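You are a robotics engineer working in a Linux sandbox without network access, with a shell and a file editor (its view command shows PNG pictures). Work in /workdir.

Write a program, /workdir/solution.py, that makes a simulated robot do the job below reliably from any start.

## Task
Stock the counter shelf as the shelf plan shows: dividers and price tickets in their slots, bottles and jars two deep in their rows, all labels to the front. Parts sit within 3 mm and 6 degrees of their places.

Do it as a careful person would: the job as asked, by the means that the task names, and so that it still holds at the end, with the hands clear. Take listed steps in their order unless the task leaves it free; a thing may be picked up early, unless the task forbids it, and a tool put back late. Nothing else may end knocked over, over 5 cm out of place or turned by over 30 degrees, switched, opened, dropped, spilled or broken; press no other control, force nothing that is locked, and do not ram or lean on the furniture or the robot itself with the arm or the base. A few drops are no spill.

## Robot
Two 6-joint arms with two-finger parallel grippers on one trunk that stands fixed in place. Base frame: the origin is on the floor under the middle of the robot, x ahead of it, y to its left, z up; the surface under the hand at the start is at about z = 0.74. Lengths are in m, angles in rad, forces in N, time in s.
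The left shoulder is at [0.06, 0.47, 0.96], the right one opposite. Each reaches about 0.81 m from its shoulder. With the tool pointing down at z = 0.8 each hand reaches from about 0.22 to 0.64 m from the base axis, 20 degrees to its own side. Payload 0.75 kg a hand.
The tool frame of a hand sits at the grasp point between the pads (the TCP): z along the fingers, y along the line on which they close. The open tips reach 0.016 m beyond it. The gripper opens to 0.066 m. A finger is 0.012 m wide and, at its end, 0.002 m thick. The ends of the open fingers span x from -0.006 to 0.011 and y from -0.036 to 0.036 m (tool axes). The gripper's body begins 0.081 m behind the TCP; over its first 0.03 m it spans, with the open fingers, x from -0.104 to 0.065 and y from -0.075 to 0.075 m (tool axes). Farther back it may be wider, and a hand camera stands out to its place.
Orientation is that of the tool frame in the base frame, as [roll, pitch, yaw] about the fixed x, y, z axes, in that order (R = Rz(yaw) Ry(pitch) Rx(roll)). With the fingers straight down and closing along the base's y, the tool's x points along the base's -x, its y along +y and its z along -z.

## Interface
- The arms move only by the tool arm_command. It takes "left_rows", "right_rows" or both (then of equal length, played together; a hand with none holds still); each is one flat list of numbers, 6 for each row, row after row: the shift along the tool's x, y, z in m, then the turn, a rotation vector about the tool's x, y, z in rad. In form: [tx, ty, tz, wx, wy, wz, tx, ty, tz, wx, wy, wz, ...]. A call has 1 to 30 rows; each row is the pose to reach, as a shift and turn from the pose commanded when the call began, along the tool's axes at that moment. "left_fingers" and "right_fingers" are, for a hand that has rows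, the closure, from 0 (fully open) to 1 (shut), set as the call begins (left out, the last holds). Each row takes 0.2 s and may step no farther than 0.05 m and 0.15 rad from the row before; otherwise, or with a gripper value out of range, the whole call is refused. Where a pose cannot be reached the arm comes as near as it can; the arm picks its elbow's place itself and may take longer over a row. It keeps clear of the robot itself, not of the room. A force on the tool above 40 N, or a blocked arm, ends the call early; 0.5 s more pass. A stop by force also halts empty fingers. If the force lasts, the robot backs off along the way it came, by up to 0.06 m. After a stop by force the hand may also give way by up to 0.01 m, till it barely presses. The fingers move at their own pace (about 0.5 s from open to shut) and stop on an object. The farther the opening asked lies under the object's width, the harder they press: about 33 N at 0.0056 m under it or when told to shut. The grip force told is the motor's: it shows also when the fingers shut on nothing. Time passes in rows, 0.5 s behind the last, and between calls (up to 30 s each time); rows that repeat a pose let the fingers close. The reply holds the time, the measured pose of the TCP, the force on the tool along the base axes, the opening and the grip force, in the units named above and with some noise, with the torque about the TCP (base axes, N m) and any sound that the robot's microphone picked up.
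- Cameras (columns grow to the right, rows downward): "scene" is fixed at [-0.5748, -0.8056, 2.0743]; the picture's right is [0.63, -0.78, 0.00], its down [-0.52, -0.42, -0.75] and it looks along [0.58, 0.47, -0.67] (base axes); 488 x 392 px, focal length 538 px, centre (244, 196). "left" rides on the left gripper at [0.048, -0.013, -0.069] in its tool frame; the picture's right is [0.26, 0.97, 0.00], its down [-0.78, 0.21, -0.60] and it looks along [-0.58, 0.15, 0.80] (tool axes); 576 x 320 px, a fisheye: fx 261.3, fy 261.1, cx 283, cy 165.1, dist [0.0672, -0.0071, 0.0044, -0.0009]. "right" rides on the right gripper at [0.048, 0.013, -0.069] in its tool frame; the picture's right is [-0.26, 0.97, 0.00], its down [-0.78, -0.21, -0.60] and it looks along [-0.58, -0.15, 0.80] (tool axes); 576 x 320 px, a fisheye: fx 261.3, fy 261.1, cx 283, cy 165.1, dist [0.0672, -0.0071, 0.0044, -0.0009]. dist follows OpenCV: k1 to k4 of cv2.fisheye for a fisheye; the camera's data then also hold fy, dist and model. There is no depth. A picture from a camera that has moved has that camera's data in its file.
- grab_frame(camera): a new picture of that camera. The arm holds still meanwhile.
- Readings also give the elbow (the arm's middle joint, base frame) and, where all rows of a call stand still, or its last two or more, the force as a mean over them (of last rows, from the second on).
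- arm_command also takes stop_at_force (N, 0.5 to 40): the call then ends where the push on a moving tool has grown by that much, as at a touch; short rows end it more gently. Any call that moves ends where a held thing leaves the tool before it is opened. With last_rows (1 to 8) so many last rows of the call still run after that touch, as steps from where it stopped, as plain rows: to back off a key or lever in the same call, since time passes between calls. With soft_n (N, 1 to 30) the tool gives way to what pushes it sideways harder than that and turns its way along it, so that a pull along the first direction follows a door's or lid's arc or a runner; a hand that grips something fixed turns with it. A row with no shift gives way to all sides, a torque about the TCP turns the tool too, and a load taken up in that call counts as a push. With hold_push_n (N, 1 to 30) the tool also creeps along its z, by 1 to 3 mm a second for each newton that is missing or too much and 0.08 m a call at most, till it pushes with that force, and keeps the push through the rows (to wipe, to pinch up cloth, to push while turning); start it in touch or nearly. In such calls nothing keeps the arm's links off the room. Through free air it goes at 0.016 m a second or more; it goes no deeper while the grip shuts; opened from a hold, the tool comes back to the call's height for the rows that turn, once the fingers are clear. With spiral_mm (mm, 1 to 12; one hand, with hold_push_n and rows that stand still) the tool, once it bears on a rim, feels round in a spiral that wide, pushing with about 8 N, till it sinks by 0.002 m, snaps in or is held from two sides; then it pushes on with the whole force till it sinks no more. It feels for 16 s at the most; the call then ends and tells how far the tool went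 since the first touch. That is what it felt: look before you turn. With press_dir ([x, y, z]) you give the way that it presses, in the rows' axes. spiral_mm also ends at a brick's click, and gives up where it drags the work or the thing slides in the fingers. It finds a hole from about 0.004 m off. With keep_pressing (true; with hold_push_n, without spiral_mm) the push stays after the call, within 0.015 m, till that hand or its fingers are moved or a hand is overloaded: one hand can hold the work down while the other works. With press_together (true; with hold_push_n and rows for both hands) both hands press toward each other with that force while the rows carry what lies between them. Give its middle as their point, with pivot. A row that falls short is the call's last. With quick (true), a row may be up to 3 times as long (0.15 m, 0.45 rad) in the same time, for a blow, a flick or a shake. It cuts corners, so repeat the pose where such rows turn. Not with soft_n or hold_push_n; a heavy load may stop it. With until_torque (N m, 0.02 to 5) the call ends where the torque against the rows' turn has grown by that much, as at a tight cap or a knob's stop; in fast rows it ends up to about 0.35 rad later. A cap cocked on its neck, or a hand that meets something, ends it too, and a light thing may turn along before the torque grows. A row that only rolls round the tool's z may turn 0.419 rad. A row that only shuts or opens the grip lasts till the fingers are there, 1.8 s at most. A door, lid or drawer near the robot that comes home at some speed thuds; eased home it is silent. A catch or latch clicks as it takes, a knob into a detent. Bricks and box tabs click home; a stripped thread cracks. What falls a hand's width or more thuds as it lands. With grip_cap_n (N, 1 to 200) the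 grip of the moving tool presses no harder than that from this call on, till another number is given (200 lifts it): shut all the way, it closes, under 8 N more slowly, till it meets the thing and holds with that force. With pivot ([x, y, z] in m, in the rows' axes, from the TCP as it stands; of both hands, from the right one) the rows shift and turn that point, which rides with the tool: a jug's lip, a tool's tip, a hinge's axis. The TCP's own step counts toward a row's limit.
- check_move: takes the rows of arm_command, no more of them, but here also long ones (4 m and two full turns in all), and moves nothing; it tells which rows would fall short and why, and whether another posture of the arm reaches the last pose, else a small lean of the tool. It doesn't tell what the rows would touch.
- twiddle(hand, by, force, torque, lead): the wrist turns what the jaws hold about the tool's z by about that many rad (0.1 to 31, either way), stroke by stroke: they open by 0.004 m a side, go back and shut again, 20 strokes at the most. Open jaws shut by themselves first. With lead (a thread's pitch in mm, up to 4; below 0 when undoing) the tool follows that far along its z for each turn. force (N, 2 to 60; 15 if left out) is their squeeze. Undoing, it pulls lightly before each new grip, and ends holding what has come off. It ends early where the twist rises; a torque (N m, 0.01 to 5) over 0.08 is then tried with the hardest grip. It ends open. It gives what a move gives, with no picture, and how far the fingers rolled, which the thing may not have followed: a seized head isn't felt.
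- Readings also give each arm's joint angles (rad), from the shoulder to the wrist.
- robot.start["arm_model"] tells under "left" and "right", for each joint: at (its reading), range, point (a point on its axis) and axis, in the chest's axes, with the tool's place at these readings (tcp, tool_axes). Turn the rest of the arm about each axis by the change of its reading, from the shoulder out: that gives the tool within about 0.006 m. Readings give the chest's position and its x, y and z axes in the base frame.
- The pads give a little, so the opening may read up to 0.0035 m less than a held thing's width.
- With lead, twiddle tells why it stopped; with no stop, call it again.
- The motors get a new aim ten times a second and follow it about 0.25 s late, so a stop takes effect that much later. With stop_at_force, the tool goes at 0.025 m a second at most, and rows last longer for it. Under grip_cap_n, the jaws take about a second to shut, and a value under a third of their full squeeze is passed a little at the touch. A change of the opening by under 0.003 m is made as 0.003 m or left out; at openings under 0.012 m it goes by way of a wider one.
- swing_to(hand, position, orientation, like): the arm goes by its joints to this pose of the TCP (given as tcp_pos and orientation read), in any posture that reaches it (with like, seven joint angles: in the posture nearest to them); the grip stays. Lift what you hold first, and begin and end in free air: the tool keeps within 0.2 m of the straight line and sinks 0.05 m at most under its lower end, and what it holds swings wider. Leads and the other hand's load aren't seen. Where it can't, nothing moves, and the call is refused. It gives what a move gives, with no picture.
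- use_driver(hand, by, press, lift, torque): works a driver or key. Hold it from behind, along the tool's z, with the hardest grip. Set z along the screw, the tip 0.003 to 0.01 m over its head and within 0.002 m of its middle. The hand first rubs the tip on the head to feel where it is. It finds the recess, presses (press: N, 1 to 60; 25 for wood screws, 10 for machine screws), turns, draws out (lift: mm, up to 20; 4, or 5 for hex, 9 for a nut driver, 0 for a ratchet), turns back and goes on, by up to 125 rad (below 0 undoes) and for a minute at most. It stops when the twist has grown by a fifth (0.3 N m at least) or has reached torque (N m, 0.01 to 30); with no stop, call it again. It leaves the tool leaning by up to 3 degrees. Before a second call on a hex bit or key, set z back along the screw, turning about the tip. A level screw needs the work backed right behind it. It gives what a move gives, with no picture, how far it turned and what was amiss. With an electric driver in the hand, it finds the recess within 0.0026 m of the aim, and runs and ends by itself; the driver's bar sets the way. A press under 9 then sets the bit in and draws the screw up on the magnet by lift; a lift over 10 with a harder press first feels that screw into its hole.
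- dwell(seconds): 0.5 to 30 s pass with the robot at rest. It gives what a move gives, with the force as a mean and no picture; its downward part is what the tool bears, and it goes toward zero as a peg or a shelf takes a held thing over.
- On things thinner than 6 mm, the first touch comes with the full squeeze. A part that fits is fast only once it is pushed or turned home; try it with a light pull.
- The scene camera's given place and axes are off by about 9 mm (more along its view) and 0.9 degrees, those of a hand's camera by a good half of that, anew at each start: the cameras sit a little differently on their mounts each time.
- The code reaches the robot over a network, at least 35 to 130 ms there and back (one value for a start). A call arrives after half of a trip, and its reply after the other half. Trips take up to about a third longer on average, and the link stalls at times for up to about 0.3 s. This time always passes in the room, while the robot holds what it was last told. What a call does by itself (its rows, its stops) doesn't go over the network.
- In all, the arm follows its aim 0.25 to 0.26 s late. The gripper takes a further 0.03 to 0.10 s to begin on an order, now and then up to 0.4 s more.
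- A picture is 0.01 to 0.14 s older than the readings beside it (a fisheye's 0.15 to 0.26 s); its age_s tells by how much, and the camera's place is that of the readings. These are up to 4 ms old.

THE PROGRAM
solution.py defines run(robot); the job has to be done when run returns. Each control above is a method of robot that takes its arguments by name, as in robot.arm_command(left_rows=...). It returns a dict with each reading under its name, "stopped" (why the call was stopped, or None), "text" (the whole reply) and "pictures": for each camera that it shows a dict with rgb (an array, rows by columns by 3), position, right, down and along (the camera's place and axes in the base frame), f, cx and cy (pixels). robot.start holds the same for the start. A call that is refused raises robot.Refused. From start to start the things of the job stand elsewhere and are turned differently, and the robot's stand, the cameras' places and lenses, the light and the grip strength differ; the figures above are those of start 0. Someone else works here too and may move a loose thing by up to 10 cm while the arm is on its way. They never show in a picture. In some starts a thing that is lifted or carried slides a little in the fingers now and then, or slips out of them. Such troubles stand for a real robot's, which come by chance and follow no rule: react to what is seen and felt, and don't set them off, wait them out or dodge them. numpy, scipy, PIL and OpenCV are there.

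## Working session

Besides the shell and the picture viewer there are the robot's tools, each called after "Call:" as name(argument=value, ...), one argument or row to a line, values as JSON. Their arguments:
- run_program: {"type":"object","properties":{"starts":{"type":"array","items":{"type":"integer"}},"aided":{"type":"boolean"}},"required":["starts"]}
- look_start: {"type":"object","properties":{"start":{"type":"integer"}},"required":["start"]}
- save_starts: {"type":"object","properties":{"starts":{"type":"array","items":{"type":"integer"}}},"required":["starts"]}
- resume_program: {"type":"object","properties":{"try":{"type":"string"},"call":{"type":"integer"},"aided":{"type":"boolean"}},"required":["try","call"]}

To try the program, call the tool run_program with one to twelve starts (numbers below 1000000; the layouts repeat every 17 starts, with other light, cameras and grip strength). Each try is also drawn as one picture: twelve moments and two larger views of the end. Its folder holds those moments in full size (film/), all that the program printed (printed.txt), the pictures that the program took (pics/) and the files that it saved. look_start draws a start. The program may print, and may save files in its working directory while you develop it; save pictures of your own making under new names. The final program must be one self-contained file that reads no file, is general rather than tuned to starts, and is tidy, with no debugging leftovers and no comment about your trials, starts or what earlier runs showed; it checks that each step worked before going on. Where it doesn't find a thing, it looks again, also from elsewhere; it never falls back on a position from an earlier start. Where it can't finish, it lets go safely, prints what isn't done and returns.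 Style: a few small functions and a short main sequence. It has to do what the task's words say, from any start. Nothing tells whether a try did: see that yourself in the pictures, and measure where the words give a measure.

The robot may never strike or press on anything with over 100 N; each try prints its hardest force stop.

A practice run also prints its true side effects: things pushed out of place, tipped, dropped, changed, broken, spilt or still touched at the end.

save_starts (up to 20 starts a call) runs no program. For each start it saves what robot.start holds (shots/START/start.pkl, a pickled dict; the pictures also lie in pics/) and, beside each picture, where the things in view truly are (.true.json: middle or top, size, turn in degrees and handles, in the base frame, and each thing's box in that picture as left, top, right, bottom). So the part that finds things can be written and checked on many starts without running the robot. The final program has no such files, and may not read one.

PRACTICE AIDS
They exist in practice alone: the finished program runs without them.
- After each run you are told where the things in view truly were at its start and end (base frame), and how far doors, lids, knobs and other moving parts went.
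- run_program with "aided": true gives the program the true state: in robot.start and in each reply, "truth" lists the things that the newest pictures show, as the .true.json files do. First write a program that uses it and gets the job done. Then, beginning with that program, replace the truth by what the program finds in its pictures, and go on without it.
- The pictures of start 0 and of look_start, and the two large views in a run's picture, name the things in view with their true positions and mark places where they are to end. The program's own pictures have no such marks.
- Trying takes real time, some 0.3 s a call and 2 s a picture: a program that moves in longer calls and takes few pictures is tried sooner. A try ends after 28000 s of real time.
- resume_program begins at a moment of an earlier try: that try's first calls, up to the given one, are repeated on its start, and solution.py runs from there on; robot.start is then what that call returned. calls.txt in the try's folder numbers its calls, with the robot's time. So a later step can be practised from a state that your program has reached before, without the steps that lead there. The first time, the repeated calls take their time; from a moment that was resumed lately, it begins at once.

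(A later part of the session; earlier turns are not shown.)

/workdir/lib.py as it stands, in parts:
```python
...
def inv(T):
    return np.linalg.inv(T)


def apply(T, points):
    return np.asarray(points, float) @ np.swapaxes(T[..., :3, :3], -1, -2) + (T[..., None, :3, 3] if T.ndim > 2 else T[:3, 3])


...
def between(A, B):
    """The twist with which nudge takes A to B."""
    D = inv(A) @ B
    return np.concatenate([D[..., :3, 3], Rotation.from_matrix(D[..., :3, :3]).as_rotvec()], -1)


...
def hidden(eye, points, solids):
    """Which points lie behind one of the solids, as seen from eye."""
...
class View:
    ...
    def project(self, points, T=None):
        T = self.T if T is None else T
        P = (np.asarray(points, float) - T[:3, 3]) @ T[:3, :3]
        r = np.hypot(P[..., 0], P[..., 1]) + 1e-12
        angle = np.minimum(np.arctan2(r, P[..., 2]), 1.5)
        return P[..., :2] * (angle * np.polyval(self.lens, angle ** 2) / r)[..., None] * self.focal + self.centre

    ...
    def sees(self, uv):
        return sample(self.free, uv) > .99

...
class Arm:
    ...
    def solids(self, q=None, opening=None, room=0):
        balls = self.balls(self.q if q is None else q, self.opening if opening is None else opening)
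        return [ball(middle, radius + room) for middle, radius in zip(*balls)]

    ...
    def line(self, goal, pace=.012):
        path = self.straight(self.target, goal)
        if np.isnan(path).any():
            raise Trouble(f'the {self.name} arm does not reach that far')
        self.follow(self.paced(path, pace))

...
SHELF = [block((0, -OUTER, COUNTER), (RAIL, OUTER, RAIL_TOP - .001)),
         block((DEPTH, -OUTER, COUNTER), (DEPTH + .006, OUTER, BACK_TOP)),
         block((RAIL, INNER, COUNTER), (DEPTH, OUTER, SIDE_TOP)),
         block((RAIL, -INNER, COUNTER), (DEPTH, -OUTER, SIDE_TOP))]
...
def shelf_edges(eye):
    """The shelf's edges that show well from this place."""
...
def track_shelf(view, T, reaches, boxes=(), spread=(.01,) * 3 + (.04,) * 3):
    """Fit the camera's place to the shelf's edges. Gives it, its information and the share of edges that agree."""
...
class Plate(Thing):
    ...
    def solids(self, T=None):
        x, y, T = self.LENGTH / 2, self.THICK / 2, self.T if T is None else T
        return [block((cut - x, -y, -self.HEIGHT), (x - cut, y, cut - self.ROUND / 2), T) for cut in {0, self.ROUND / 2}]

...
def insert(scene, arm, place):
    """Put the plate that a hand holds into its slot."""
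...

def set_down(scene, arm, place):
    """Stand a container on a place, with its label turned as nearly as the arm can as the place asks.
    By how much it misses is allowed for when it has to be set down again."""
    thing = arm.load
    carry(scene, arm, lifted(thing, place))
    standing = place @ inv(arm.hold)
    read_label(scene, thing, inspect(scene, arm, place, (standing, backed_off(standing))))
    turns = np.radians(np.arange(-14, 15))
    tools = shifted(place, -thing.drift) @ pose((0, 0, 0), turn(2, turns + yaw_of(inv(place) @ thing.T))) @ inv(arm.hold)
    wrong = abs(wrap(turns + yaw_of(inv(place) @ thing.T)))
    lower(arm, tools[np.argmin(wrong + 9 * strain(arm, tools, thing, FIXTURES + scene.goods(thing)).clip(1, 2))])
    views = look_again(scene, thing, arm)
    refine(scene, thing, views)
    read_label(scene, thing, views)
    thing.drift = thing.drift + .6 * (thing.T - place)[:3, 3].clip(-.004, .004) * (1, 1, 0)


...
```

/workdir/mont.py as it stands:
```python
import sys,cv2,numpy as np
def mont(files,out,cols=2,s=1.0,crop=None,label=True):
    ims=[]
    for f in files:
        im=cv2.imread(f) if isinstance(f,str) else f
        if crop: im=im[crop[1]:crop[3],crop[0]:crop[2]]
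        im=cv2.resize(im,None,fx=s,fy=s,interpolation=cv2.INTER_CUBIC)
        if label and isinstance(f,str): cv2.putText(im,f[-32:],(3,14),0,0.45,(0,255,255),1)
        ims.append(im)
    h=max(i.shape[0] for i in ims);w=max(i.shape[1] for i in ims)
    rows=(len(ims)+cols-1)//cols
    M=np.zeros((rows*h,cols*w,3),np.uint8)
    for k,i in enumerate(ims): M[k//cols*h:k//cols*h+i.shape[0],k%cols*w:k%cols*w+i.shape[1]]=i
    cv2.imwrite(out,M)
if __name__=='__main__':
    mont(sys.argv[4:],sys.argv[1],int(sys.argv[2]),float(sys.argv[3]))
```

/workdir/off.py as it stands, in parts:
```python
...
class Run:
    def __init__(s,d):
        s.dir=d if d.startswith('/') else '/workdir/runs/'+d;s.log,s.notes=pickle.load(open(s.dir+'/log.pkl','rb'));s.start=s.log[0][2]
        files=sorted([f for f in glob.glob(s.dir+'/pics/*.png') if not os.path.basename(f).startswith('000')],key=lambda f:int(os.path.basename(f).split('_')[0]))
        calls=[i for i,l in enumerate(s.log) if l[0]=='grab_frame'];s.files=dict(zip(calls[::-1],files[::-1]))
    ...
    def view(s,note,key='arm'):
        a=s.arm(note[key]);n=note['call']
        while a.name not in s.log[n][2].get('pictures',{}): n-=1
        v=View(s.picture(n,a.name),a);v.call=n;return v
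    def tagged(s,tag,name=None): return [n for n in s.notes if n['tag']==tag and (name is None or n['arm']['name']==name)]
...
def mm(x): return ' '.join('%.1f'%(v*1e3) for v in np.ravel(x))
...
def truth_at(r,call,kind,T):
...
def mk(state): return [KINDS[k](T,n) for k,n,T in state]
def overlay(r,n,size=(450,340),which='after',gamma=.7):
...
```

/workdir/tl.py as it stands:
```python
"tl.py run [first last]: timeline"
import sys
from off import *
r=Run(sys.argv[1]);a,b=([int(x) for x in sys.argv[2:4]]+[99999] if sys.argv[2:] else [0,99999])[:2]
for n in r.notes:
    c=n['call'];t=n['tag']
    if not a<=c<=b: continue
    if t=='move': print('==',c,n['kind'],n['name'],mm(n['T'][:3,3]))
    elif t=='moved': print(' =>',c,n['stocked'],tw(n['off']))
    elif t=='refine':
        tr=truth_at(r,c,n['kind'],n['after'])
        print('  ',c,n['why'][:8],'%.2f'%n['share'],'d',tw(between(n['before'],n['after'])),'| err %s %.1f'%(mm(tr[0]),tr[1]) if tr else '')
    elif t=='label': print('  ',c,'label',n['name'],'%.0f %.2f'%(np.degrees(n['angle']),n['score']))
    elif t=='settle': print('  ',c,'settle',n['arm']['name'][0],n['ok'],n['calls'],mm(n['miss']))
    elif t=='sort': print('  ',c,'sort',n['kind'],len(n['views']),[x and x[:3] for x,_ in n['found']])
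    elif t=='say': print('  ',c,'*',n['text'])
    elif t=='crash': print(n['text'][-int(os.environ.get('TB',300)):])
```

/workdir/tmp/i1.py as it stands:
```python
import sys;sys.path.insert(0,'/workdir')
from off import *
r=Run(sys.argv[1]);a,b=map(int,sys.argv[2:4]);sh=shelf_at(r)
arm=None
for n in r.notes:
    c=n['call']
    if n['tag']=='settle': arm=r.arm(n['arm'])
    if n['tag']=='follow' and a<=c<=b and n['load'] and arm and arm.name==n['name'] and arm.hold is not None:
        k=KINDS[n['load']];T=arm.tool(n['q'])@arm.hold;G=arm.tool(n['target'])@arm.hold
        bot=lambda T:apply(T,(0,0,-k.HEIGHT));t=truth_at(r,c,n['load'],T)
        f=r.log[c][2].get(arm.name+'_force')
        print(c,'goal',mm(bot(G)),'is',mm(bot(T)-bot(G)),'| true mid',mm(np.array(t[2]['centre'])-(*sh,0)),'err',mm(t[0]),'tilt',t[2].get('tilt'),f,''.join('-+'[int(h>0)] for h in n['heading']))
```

```bash
cd /workdir && export OMP_NUM_THREADS=1 OPENBLAS_NUM_THREADS=1; cat > tmp/u7.py <<'E'
"one line per container move"
import sys;sys.path.insert(0,'/workdir')
from off import *
f1=lambda v:' '.join('%.1f'%x for x in v)
for d in sorted(sum([glob.glob('/workdir/runs/'+g) for g in sys.argv[1:]],[])):
    r=Run(d);print(d[-11:]);line=None
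    for n in r.notes:
        t=n['tag']
        if t=='move': line=[str(n['call']),n['kind'][0]] if n['kind'] in('Bottle','Jar') else None
        if line is None: continue
        if t=='say': line.append(n['text'].replace('pick ','').replace('tilt ','').replace('heading ','').replace('cam ','')[:40])
        if t=='refine' and n['why']=='inspect': x=between(n['before'],n['after']);line.append('ins %.2f %.0f/%.0f'%(n['share'],np.linalg.norm(x[:3])*1e3,np.degrees(np.linalg.norm(x[3:]))))
        if t=='settle' and n['load']: line.append('set%d %s'%(n['calls'],mm(n['miss'][:2])))
        if t=='refine' and n['why']=='set_down': line.append('%.2f'%n['share'])
        if t=='moved':
            tr=truth_at(r,n['call'],n['kind'],n['T']);o=n['off']
            line.append('=> %s %.0f | err %s %.0f'%(mm([o[1],-o[0]]),np.degrees(o[5]),mm(tr[0][:2]),tr[1]));print('  ',' '.join(line));line=None
E
python3 tmp/u7.py 018_start37 018_start38 | cut -c1-130; python3 tmp/i1.py 018_start34 224 262 | cut -c1-130
```

```text
018_start37
   334 B l 40 1 under ins 0.54 9/3 set4 0.4 0.6 0.85 => 1.7 5.2 0 | err -0.3 0.1 -2
   368 B l 40 0 under ins 0.68 1/1 set6 -0.1 1.1 0.88 => -2.9 -1.6 -0 | err 0.1 -0.6 -1
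   398 B l 40 -0 under ins 0.74 3/1 set6 1.3 1.6 0.75 => -1.5 -3.2 -0 | err -0.6 -0.2 -1
   428 B l 40 -0 under => -0.8 -0.9 -1 | err 0.7 -0.2 -3
   456 B l 40 5 under ins 0.65 6/0 set3 0.4 0.4 0.84 => -0.4 0.3 -77 | err -0.4 -0.7 -2
   488 B l 40 -82 under ins 0.70 3/1 set6 0.5 -1.0 0.85 => -0.2 0.1 -1 | err 0.8 0.0 -2
   520 B l 40 7 under ins 0.73 5/1 set5 0.6 -0.0 0.75 => -3.5 -2.6 -2 | err -0.6 0.4 -2
   552 B l 40 -2 under ins 0.76 3/1 set3 -0.5 0.5 0.80 => -0.7 0.6 0 | err -0.8 -0.4 -2
   580 B l 40 -2 under ins 0.71 5/1 set3 -0.7 -0.0 0.88 => -0.2 -2.9 -1 | err -0.2 0.1 -2
   614 B l 40 -1 under ins 0.77 3/0 set5 0.8 0.4 0.86 => -0.5 2.3 0 | err 0.5 0.3 -1
   645 B l 40 0 under ins 0.75 4/1 set6 0.7 1.7 0.88 => -2.7 -0.8 -0 | err 0.3 0.2 -1
   675 B l 40 -0 under ins 0.71 3/1 set5 0.3 0.4 0.86 => 0.7 1.1 1 | err -0.4 0.1 -1
   705 B l 40 -59 under ins 0.67 4/1 set2 0.1 -0.6 0.62 => 1.1 -0.2 -0 | err 1.1 -0.3 -1
   741 J r 50 47 under ins 0.75 1/1 set3 -0.5 -0.7 0.86 => -0.4 -0.1 1 | err -0.4 -0.1 -2
   775 J r 40 -34 under ins 0.73 0/1 set4 -0.7 -0.0 0.83 => 1.5 0.2 1 | err 0.4 -0.8 -1
   806 J r 40 -19 under ins 0.64 0/1 set4 -0.1 0.2 0.88 => 1.0 0.8 -0 | err 0.0 0.8 -1
   840 J r 30 52 under ins 0.59 2/1 set6 0.8 -1.8 0.53 => 3.6 0.7 0 | err -0.4 -1.3 -10
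   871 J r 40 15 under ins 0.45 16/0 set4 -0.1 -0.0 0.35 => -3.2 0.3 -0 | err 0.8 1.3 -2
   921 J r 40 110 over ins 0.73 4/1 set5 -0.1 0.1 0.54 => 1.2 -0.8 -73 | err 0.2 1.2 0
   952 J r 30 -23 under ins 0.41 0/0 => -2.7 1.2 -0 | err -0.8 -2.6 -0
   970 J ins 0.54 1/2 set5 0.5 -0.6 0.48 => 0.5 2.4 -0 | err -1.5 0.4 -3
   992 J r 40 15 over ins 0.66 3/1 set3 -0.4 -0.1 0.88 => -0.9 -1.4 -0 | err -0.9 0.6 -0
   1021 J r 40 -24 under ins 0.62 1/1 set4 -0.9 -0.1 0.84 => 0.6 0.2 1 | err -69.4 2.2 1
   1053 J r 40 -4 under ins 0.52 1/0 set4 -0.8 0.3 0.89 => -1.2 -1.0 1 | err -71.2 -1.0 -2
018_start38
   375 B l 70 -41 over ins 0.54 8/8 => 2.9 10.9 1 | err -72.3 18.1 32
   452 B l 70 -1 over ins 0.73 1/0 set3 0.4 -0.4 0.92 => -0.9 -2.0 -0 | err -1.8 -0.0 -1
   484 B r 50 30 under ins 0.78 3/1 set4 0.2 0.7 0.90 => -0.6 1.1 -1 | err 0.4 0.1 0
   517 B l 50 -16 over ins 0.83 2/1 set2 -0.6 0.4 0.82 => -0.8 -2.0 -2 | err -0.8 -1.1 -3
   547 B l 50 -42 under ins 0.57 1/1 set6 1.9 2.5 0.74 => 1.2 1.7 1 | err -0.8 -0.3 -1
   576 B l 50 -44 under ins 0.74 1/0 set4 -0.1 0.7 0.81 => 2.5 -0.1 -1 | err -0.6 -1.1 -2
   604 B l 50 -51 over ins 0.71 2/1 set5 -0.5 -0.5 0.63 => -1.1 -3.1 -1 | err -0.2 -1.1 -0
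   634 B l 50 -41 under ins 0.72 0/0 set6 -0.4 -1.2 0.68 => 0.1 3.7 1 | err -1.9 -0.3 -1
   664 B l 50 -44 under ins 0.66 0/1 set2 -0.5 0.8 0.63 => 0.7 -0.9 2 | err -1.3 0.0 1
   690 B l 60 -82 under ins 0.61 2/2 set3 -0.1 -0.6 0.72 => -3.2 -3.5 2 | err -1.1 0.6 0
   721 B r 40 17 under ins 0.68 2/1 set6 0.3 -0.4 0.70 => -1.6 -0.2 -6 | err 0.3 -0.2 -0
   753 B r 40 14 under ins 0.83 1/2 set6 -0.9 0.1 0.90 => 0.9 4.1 -2 | err -1.1 0.1 -0
   783 B r 40 18 under ins 0.85 2/1 set4 -0.2 0.3 0.62 => -0.2 4.6 1 | err -2.2 3.6 1
   811 B r 40 21 under ins 0.72 4/1 set3 0.2 -0.2 0.87 => 5.5 -3.1 -0 | err -0.5 -0.1 -0
   836 B r 40 20 under ins 0.78 2/1 set5 0.6 -0.7 0.94 => -1.9 -1.5 -2 | err 0.1 -0.4 -1
   865 B r 40 13 under ins 0.81 2/1 set6 0.8 -1.1 0.87 => -0.5 -0.8 0 | err -1.5 -0.8 -1
   895 J r 40 27 under ins 0.82 0/1 set4 -0.2 0.0 0.87 => 1.3 0.2 1 | err 0.3 0.2 1
   929 J r 40 -43 under ins 0.63 1/0 set6 0.5 -0.4 0.88 => 0.5 -1.1 0 | err 0.5 -0.1 1
   962 J r 40 32 under ins 0.64 1/1 set5 0.5 -0.5 0.66 => 2.9 0.8 -0 | err 0.9 0.8 -7
   995 J r 40 -0 under ins 0.76 1/1 set5 -0.1 0.3 0.85 => -0.5 -0.9 2 | err 0.5 0.1 1
   1026 J r 40 52 under ins 0.63 0/0 set4 0.0 0.8 0.71 => -0.9 0.8 -1 | err 0.1 0.8 -1
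   1058 J r 40 16 under ins 0.82 0/0 set6 -0.4 0.7 0.68 => 0.0 -0.8 1 | err -69.0 -0.8 1
   1093 J r 30 -19 under ins 0.65 1/1 set5 -0.8 0.5 0.76 => 2.2 3.5 5 | err -68.8 3.5 5
   1125 J r 30 55 under ins 0.60 2/0 set4 0.3 -0.4 0.86 => -0.5 -1.3 3 | err -71.5 -1.3 3
224 goal 9.8 -8.7 788.0 is -0.2 -0.4 -0.5 | true mid 9.0 -3.0 822.0 err 0.6 -17.7 -13.5 tilt 7 [-7.5, -9.6, 0.5] ++--++
225 goal 10.4 -8.0 781.0 is -0.8 -0.9 -3.4 | true mid 9.0 -3.0 812.0 err 0.5 -17.7 -13.5 tilt 7 [1.0, 2.2, 0.9] +++--+
226 goal 10.4 -8.0 781.0 is -1.7 -0.8 -4.5 | true mid 9.0 -2.0 811.0 err -0.2 -18.5 -13.5 tilt 7 [3.8, 4.0, 0.8] +++--+
227 goal 10.4 -8.0 781.0 is -0.8 -0.3 -1.0 | true mid 10.0 -2.0 814.0 err -0.4 -17.9 -13.0 tilt 7 [-5.3, -7.3, 0.1] +++--+
228 goal 10.0 -5.5 786.9 is -0.0 0.9 0.8 | true mid 10.0 -1.0 814.0 err -0.0 -0.5 -2.5 tilt 7 [0.5, 0.3, 0.9] +++--+
229 goal 9.7 -5.9 785.4 is 0.5 1.4 1.1 | true mid 10.0 -1.0 813.0 err 0.2 -0.4 -2.7 tilt 7 [2.2, 1.5, 1.5] +++--+
230 goal 9.4 -6.2 783.9 is 0.6 1.6 2.3 | true mid 10.0 -1.0 813.0 err 0.1 -0.5 -3.0 tilt 7 [-0.5, -2.2, 0.6] +++--+
231 goal 9.1 -6.6 782.4 is 0.2 1.1 1.9 | true mid 9.0 -2.0 811.0 err 0.4 -0.2 -2.9 tilt 7 [2.7, 2.5, 2.1] +++--+
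232 goal 8.8 -6.9 780.9 is 0.1 0.8 2.0 | true mid 9.0 -2.0 809.0 err -0.0 -0.8 -2.3 tilt 7 [-2.3, -4.2, 0.4] +++--+
233 goal 8.5 -7.3 779.4 is 0.8 -0.7 -0.5 | true mid 10.0 -4.0 805.0 err -0.6 -0.6 -2.3 tilt 8 [3.8, 4.0, 1.0] +++--+
234 goal 9.3 -8.0 780.2 is 1.5 1.7 3.9 | true mid 10.0 -3.0 810.0 err 0.7 -0.2 -2.1 tilt 7 [7.9, 10.2, -0.7] --+---
235 goal 9.3 -8.0 820.2 is 3.0 0.2 5.5 | true mid 12.0 -4.0 852.0 err 0.1 -0.9 -2.5 tilt 7 [2.8, 3.4, -1.7] ----+-
237 goal 9.8 -0.0 810.0 is -0.2 -1.4 0.2 | true mid 9.0 -1.0 837.0 err 0.6 -0.4 -2.8 tilt 0 [-7.4, -9.1, 0.1] -+--++
240 goal 9.8 -6.2 792.8 is 0.6 0.7 -0.5 | true mid 10.0 -2.0 819.0 err 0.3 -0.4 -2.9 tilt 7 [-3.7, -5.2, -0.4] ++--++
241 goal 10.4 -5.5 785.8 is -0.7 -0.2 0.1 | true mid 10.0 -2.0 812.0 err -0.4 -0.6 -2.4 tilt 7 [2.5, 2.5, 1.2] +++--+
242 goal 10.4 -5.5 785.8 is -0.7 -1.6 -5.6 | true mid 10.0 -3.0 807.0 err -0.3 -0.9 -3.1 tilt 7 [3.8, 3.3, 1.4] +++--+
243 goal 10.4 -5.5 785.8 is -1.0 2.3 0.4 | true mid 9.0 0.0 813.0 err 0.4 -0.2 -3.0 tilt 7 [2.5, 2.4, 1.5] +++--+
244 goal 10.4 -5.5 785.8 is -2.0 -1.3 -1.8 | true mid 8.0 -3.0 810.0 err 0.5 -0.6 -2.2 tilt 7 [-7.0, -8.7, -0.9] +++--+
245 goal 10.0 -5.5 786.9 is -1.5 -0.8 -0.4 | true mid 8.0 -3.0 810.0 err 0.5 -0.1 0.3 tilt 7 [-8.1, -7.5, 0.0] +++--+
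246 goal 9.7 -5.9 785.4 is -1.1 -0.6 0.7 | true mid 8.0 -3.0 809.0 err 0.6 -0.2 0.9 tilt 7 [-5.2, -6.0, 0.3] +++--+
247 goal 9.4 -6.2 783.9 is -0.1 0.4 -0.1 | true mid 9.0 -3.0 807.0 err 0.3 0.3 0.6 tilt 7 [2.8, 3.5, 2.2] +++--+
248 goal 9.1 -6.6 782.4 is 0.5 0.4 -0.0 | true mid 9.0 -3.0 806.0 err 0.5 0.1 0.2 tilt 7 [2.8, 3.7, 1.1] +++--+
249 goal 9.6 -6.1 780.2 is 0.9 0.6 3.7 | true mid 10.0 -2.0 807.0 err 0.4 -0.5 0.7 tilt 7 [8.6, 10.1, -0.5] +-+--+
250 goal 9.6 -6.1 820.2 is 2.3 2.0 7.2 | true mid 11.0 -1.0 851.0 err 0.6 -0.3 0.3 tilt 7 [-1.2, -1.9, -2.0] +---+-
252 goal 9.8 -0.0 810.0 is -0.2 0.3 1.3 | true mid 9.0 0.0 835.0 err 0.5 0.3 0.3 tilt 0 [-6.7, -8.8, -0.7] -+--++
255 goal 9.8 -5.2 795.7 is -0.0 0.5 -0.4 | true mid 10.0 -2.0 819.0 err -0.2 0.5 0.1 tilt 7 [-8.0, -9.4, 0.0] ++--++
256 goal 10.4 -4.5 788.7 is 0.3 0.2 -1.5 | true mid 11.0 -1.0 811.0 err -0.3 -0.1 -0.1 tilt 7 [2.7, 2.7, 1.5] +++--+
257 goal 10.4 -4.5 788.7 is -3.0 0.6 -2.0 | true mid 7.0 -1.0 810.0 err 0.4 0.2 0.5 tilt 7 [0.6, 0.0, 1.3] +++--+
258 goal 10.4 -4.5 788.7 is -1.2 0.9 -2.0 | true mid 9.0 -1.0 810.0 err 0.1 0.5 0.4 tilt 7 [1.3, 2.8, 1.5] +++--+
259 goal 10.4 -4.5 788.7 is -0.7 -0.4 -1.2 | true mid 10.0 -2.0 811.0 err -0.4 0.2 0.3 tilt 7 [3.9, 4.3, 1.0] +++--+
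260 goal 10.0 -5.5 786.9 is 0.3 -2.2 -1.3 | true mid 10.0 -4.0 809.0 err 0.3 -0.4 0.4 tilt 8 [1.7, 2.3, 3.6] +++--+
261 goal 9.7 -5.9 785.4 is 0.1 -2.9 -5.1 | true mid 10.0 -5.0 803.0 err -0.2 -0.4 1.0 tilt 8 [4.0, 4.8, 1.0] +++--+
262 goal 10.0 -8.9 780.2 is 0.4 0.6 4.0 | true mid 10.0 -4.0 807.0 err 0.4 -1.1 1.0 tilt 8 [8.2, 10.9, -1.3] --+---
```

```bash
cd /workdir && export OMP_NUM_THREADS=1 OPENBLAS_NUM_THREADS=1; python3 tl.py 018_start37 840 1000 | grep -E "inspect|set_down|label" | cut -c1-100; python3 - <<'E'
from off import *
r=Run('018_start37');N=[n for n in r.tagged('refine') if 840<n['call']<992 and n['why'] in('inspect','set_down')]
ims=[]
for n in N[:6]+N[6:7]+N[8:9]: ims+=overlay(r,n,(400,300))
mont(ims,'/workdir/tmp/a.png',4)
E
```

```text
   840 set_down 0.88 d -0.4 0.6 0.7/-0.0 -0.0 -0.0 | err 0.0 0.8 0.7 -1.2
   840 label herb -102 0.46
   843 label cheese -68 0.84
   856 inspect 0.59 d 0.2 -0.9 2.0/0.7 0.3 -0.1 | err -3.9 -1.5 1.2 0.5
   856 label cheese -8 0.61
   871 set_down 0.53 d 0.2 0.5 -0.5/-0.0 -0.0 -0.0 | err -0.4 -1.3 -0.5 -9.8
   871 label cheese 171 0.25
   885 inspect 0.45 d 0.5 -0.5 -16.4/0.1 0.3 0.2 | err -0.5 -1.0 -2.2 -7.3
   885 label cheese 5 0.70
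   901 set_down 0.35 d 0.0 0.0 0.0/0.0 0.0 0.0 | err 0.8 1.3 0.0 -2.2
   901 * TROUBLE the cheese jar is not seen where it should be @move_container>set_down>refine
   936 inspect 0.73 d -2.0 1.5 2.6/0.3 0.9 0.6 | err -1.1 1.6 1.6 88.2
   936 label cheese -88 0.95
   952 set_down 0.54 d -0.1 2.3 -0.5/-0.0 0.0 -0.0 | err 0.2 1.2 -0.5 0.3
   952 label cheese -29 0.34
   969 inspect 0.41 d 0.0 0.0 -0.0/-0.0 -0.0 0.0 | err -0.8 -2.6 -1.1 -0.2
   969 * TROUBLE the cheese jar is not seen where it should be @move_container>set_down>inspect>refi
   975 inspect 0.54 d -0.0 0.7 1.1/-1.5 0.2 0.7 | err -1.8 -2.2 -0.7 0.8
   975 label cheese -4 0.78
   992 set_down 0.48 d -0.9 0.8 1.2/-0.0 -0.0 -0.0 | err -1.5 0.4 1.2 -3.5
   992 label cheese 3 0.49
```

View /workdir/tmp/a.png

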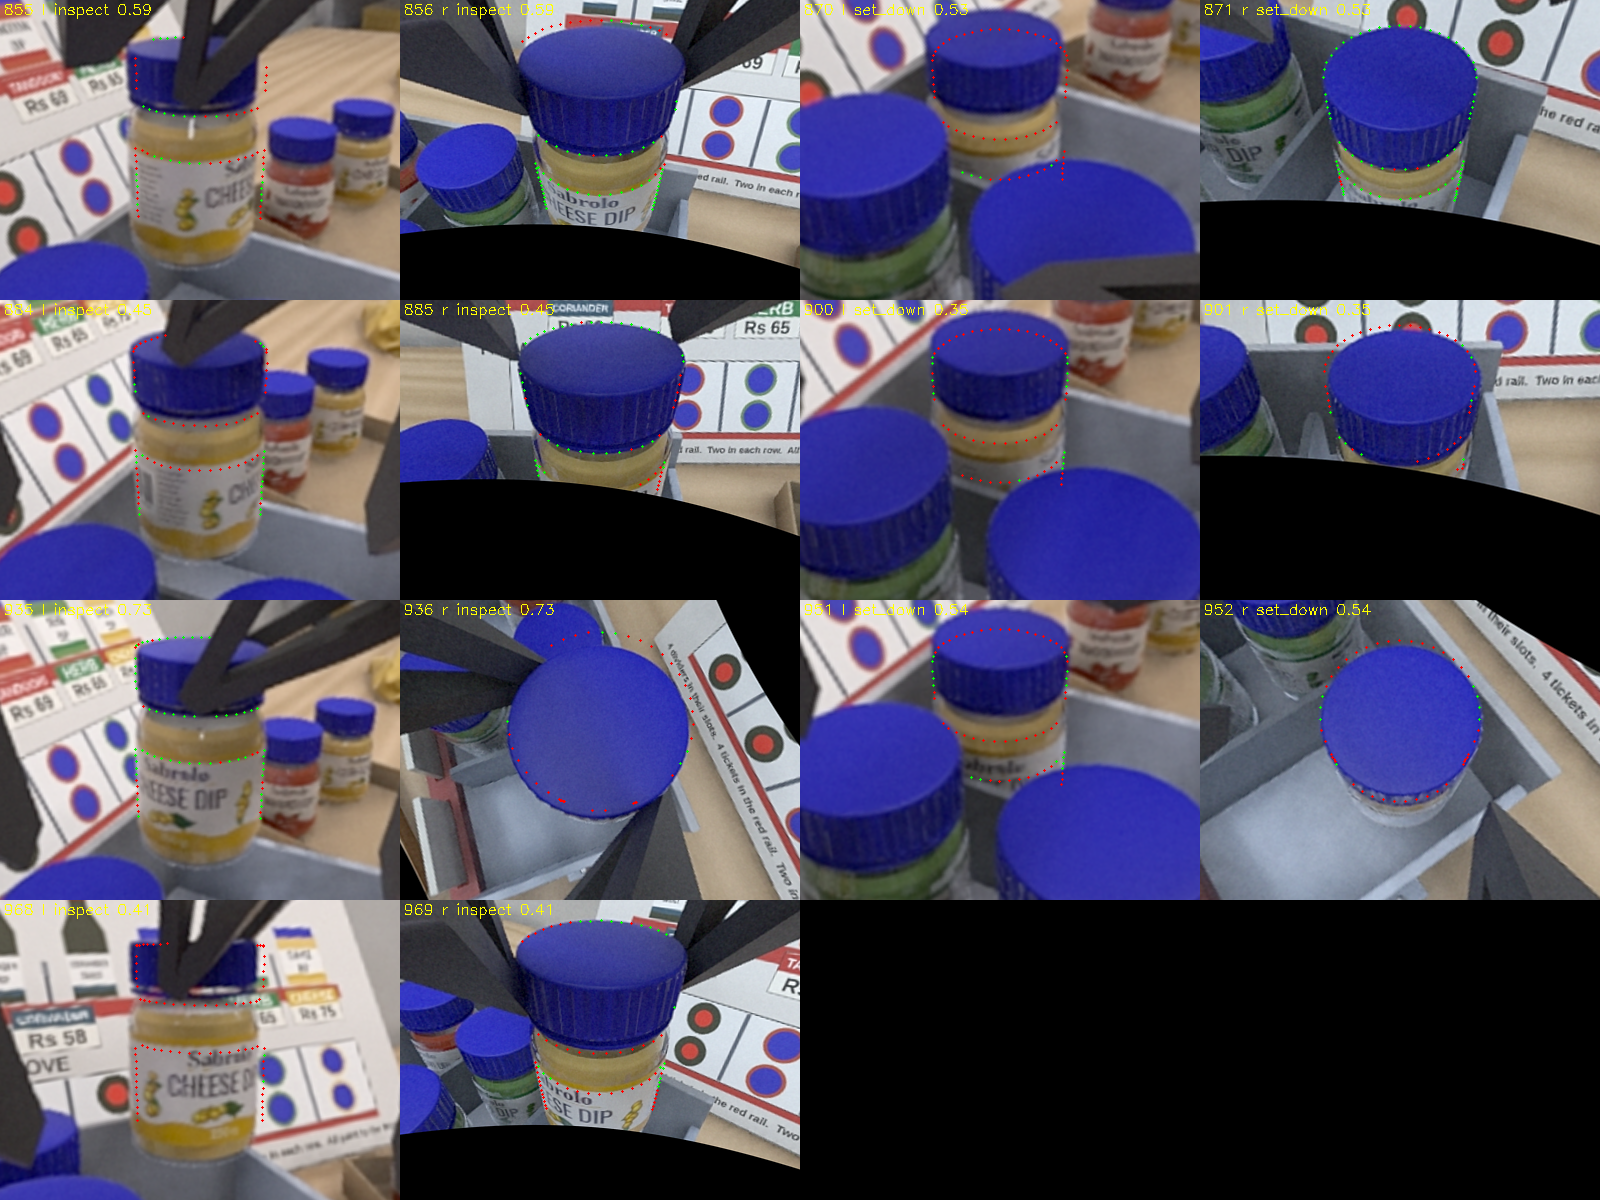

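```bash
cd /workdir && export OMP_NUM_THREADS=1 OPENBLAS_NUM_THREADS=1; cat > tmp/u8.py <<'E'
"collect shelf sightings of all looks"
import sys;sys.path.insert(0,'/workdir')
from off import *
for run in sys.argv[1:]:
    r=Run(run);out=[];cal={h:r.tagged('cal',h)[-1]['arm'] for h in('left','right')};last=None
    for n in r.tagged('look'):
        st=dict(n['arm']);st.update({k:cal[st['name']][k] for k in('base','offset','mount')});n=dict(n,arm=st)
        if last is not None and abs(last-st['q']).max()<.002: continue
        v=r.view(n);G=[s for t in mk(n['things']) for s in t.solids()]
        T,H,share=track_shelf(v,v.T,(10,8,6,4,3,2,2),G+v.screens,(.005,)*3+(.015,)*3)
        e=shelf_edges(T[:3,3]);cnt=(v.sees(v.project(e[:,:3],T))&~hidden(T[:3,3],e[:,:3],SHELF+G+v.screens)).sum()
        if share>.7 and cnt>90: out.append(dict(call=n['call'],why=n['why'],name=st['name'],q=st['q'],T0=v.T,T=T,H=H,share=share,cnt=cnt,heading=st['heading'],opening=st['opening']));last=st['q']
    pickle.dump((cal,out),open('/workdir/tmp/sight_%s.pkl'%run,'wb'))
E
(python3 tmp/u8.py 018_start37 018_start47 &  python3 tmp/u8.py 018_start38 018_start42; wait); python3 - <<'E'
from off import *
cal,S=pickle.load(open('tmp/sight_018_start37.pkl','rb'))
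for s in S:
    if s['name']=='left' and (s['call']<330 and s['call']%2 or s['call']>740):
        p=np.array([.08,np.clip(s['T'][1,3],-.16,.16),.8])
        print(s['call'],s['why'][:6],'%.2f'%s['share'],s['cnt'],s['q'].round(1),mm(apply(s['T']@inv(s['T0']),p)-p),'|',' '.join('%.1f'%x for x in np.degrees(between(s['T0'],s['T'])[3:])))
E
```

```text
7 find_s 0.95 306 [ 1.1  0.2  1.5 -0.6  1.1 -2.1] 0.0 0.2 0.3 | -0.0 0.1 0.0
13 calibr 0.93 347 [ 1.1 -0.2  2.6 -1.7  0.7 -0.9] 0.1 -0.1 -0.2 | 0.0 0.1 0.0
15 calibr 0.98 302 [ 1.4  0.5  1.6 -1.   1.4 -1. ] -0.1 -0.3 -0.0 | -0.1 -0.1 -0.1
17 calibr 0.94 237 [ 0.8  0.8  0.7 -0.3  1.7 -2. ] -0.2 -0.2 0.2 | 0.3 0.0 0.0
105 take 0.95 101 [ 0.4  0.1  2.2 -0.2  0.6  0.7] -1.1 0.3 0.6 | 0.0 0.1 0.2
131 take 0.92 120 [ 0.3 -0.   2.3 -0.2  0.5 -2.6] -0.9 0.6 0.1 | -0.1 -0.4 -0.1
181 inspec 0.91 175 [ 0.6  0.4  1.6  0.5  0.8 -0.9] 0.2 -0.8 -0.6 | 0.0 -0.1 0.0
239 inspec 0.79 225 [ 1.4  1.   0.9 -1.1  1.3  1.8] 1.7 -0.1 0.1 | -0.3 0.3 0.1
759 inspec 0.76 151 [ 0.8  0.1  1.9 -0.1  0.7  0.3] 0.1 -0.6 -0.2 | 0.2 0.1 0.1
789 inspec 0.70 98 [ 0.7  0.2  2.   0.2  0.3 -0.2] 1.2 -1.4 -1.6 | 0.2 -0.3 -0.1
822 inspec 0.75 97 [ 0.7  0.1  1.9 -0.   0.5 -1.4] 0.5 -0.3 -1.4 | -0.2 -0.1 -0.4
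1083 set_do 0.74 120 [ 0.8  0.2  1.9  0.1  0.7 -0.1] 1.6 -4.4 0.9 | 0.1 0.1 -0.1
```

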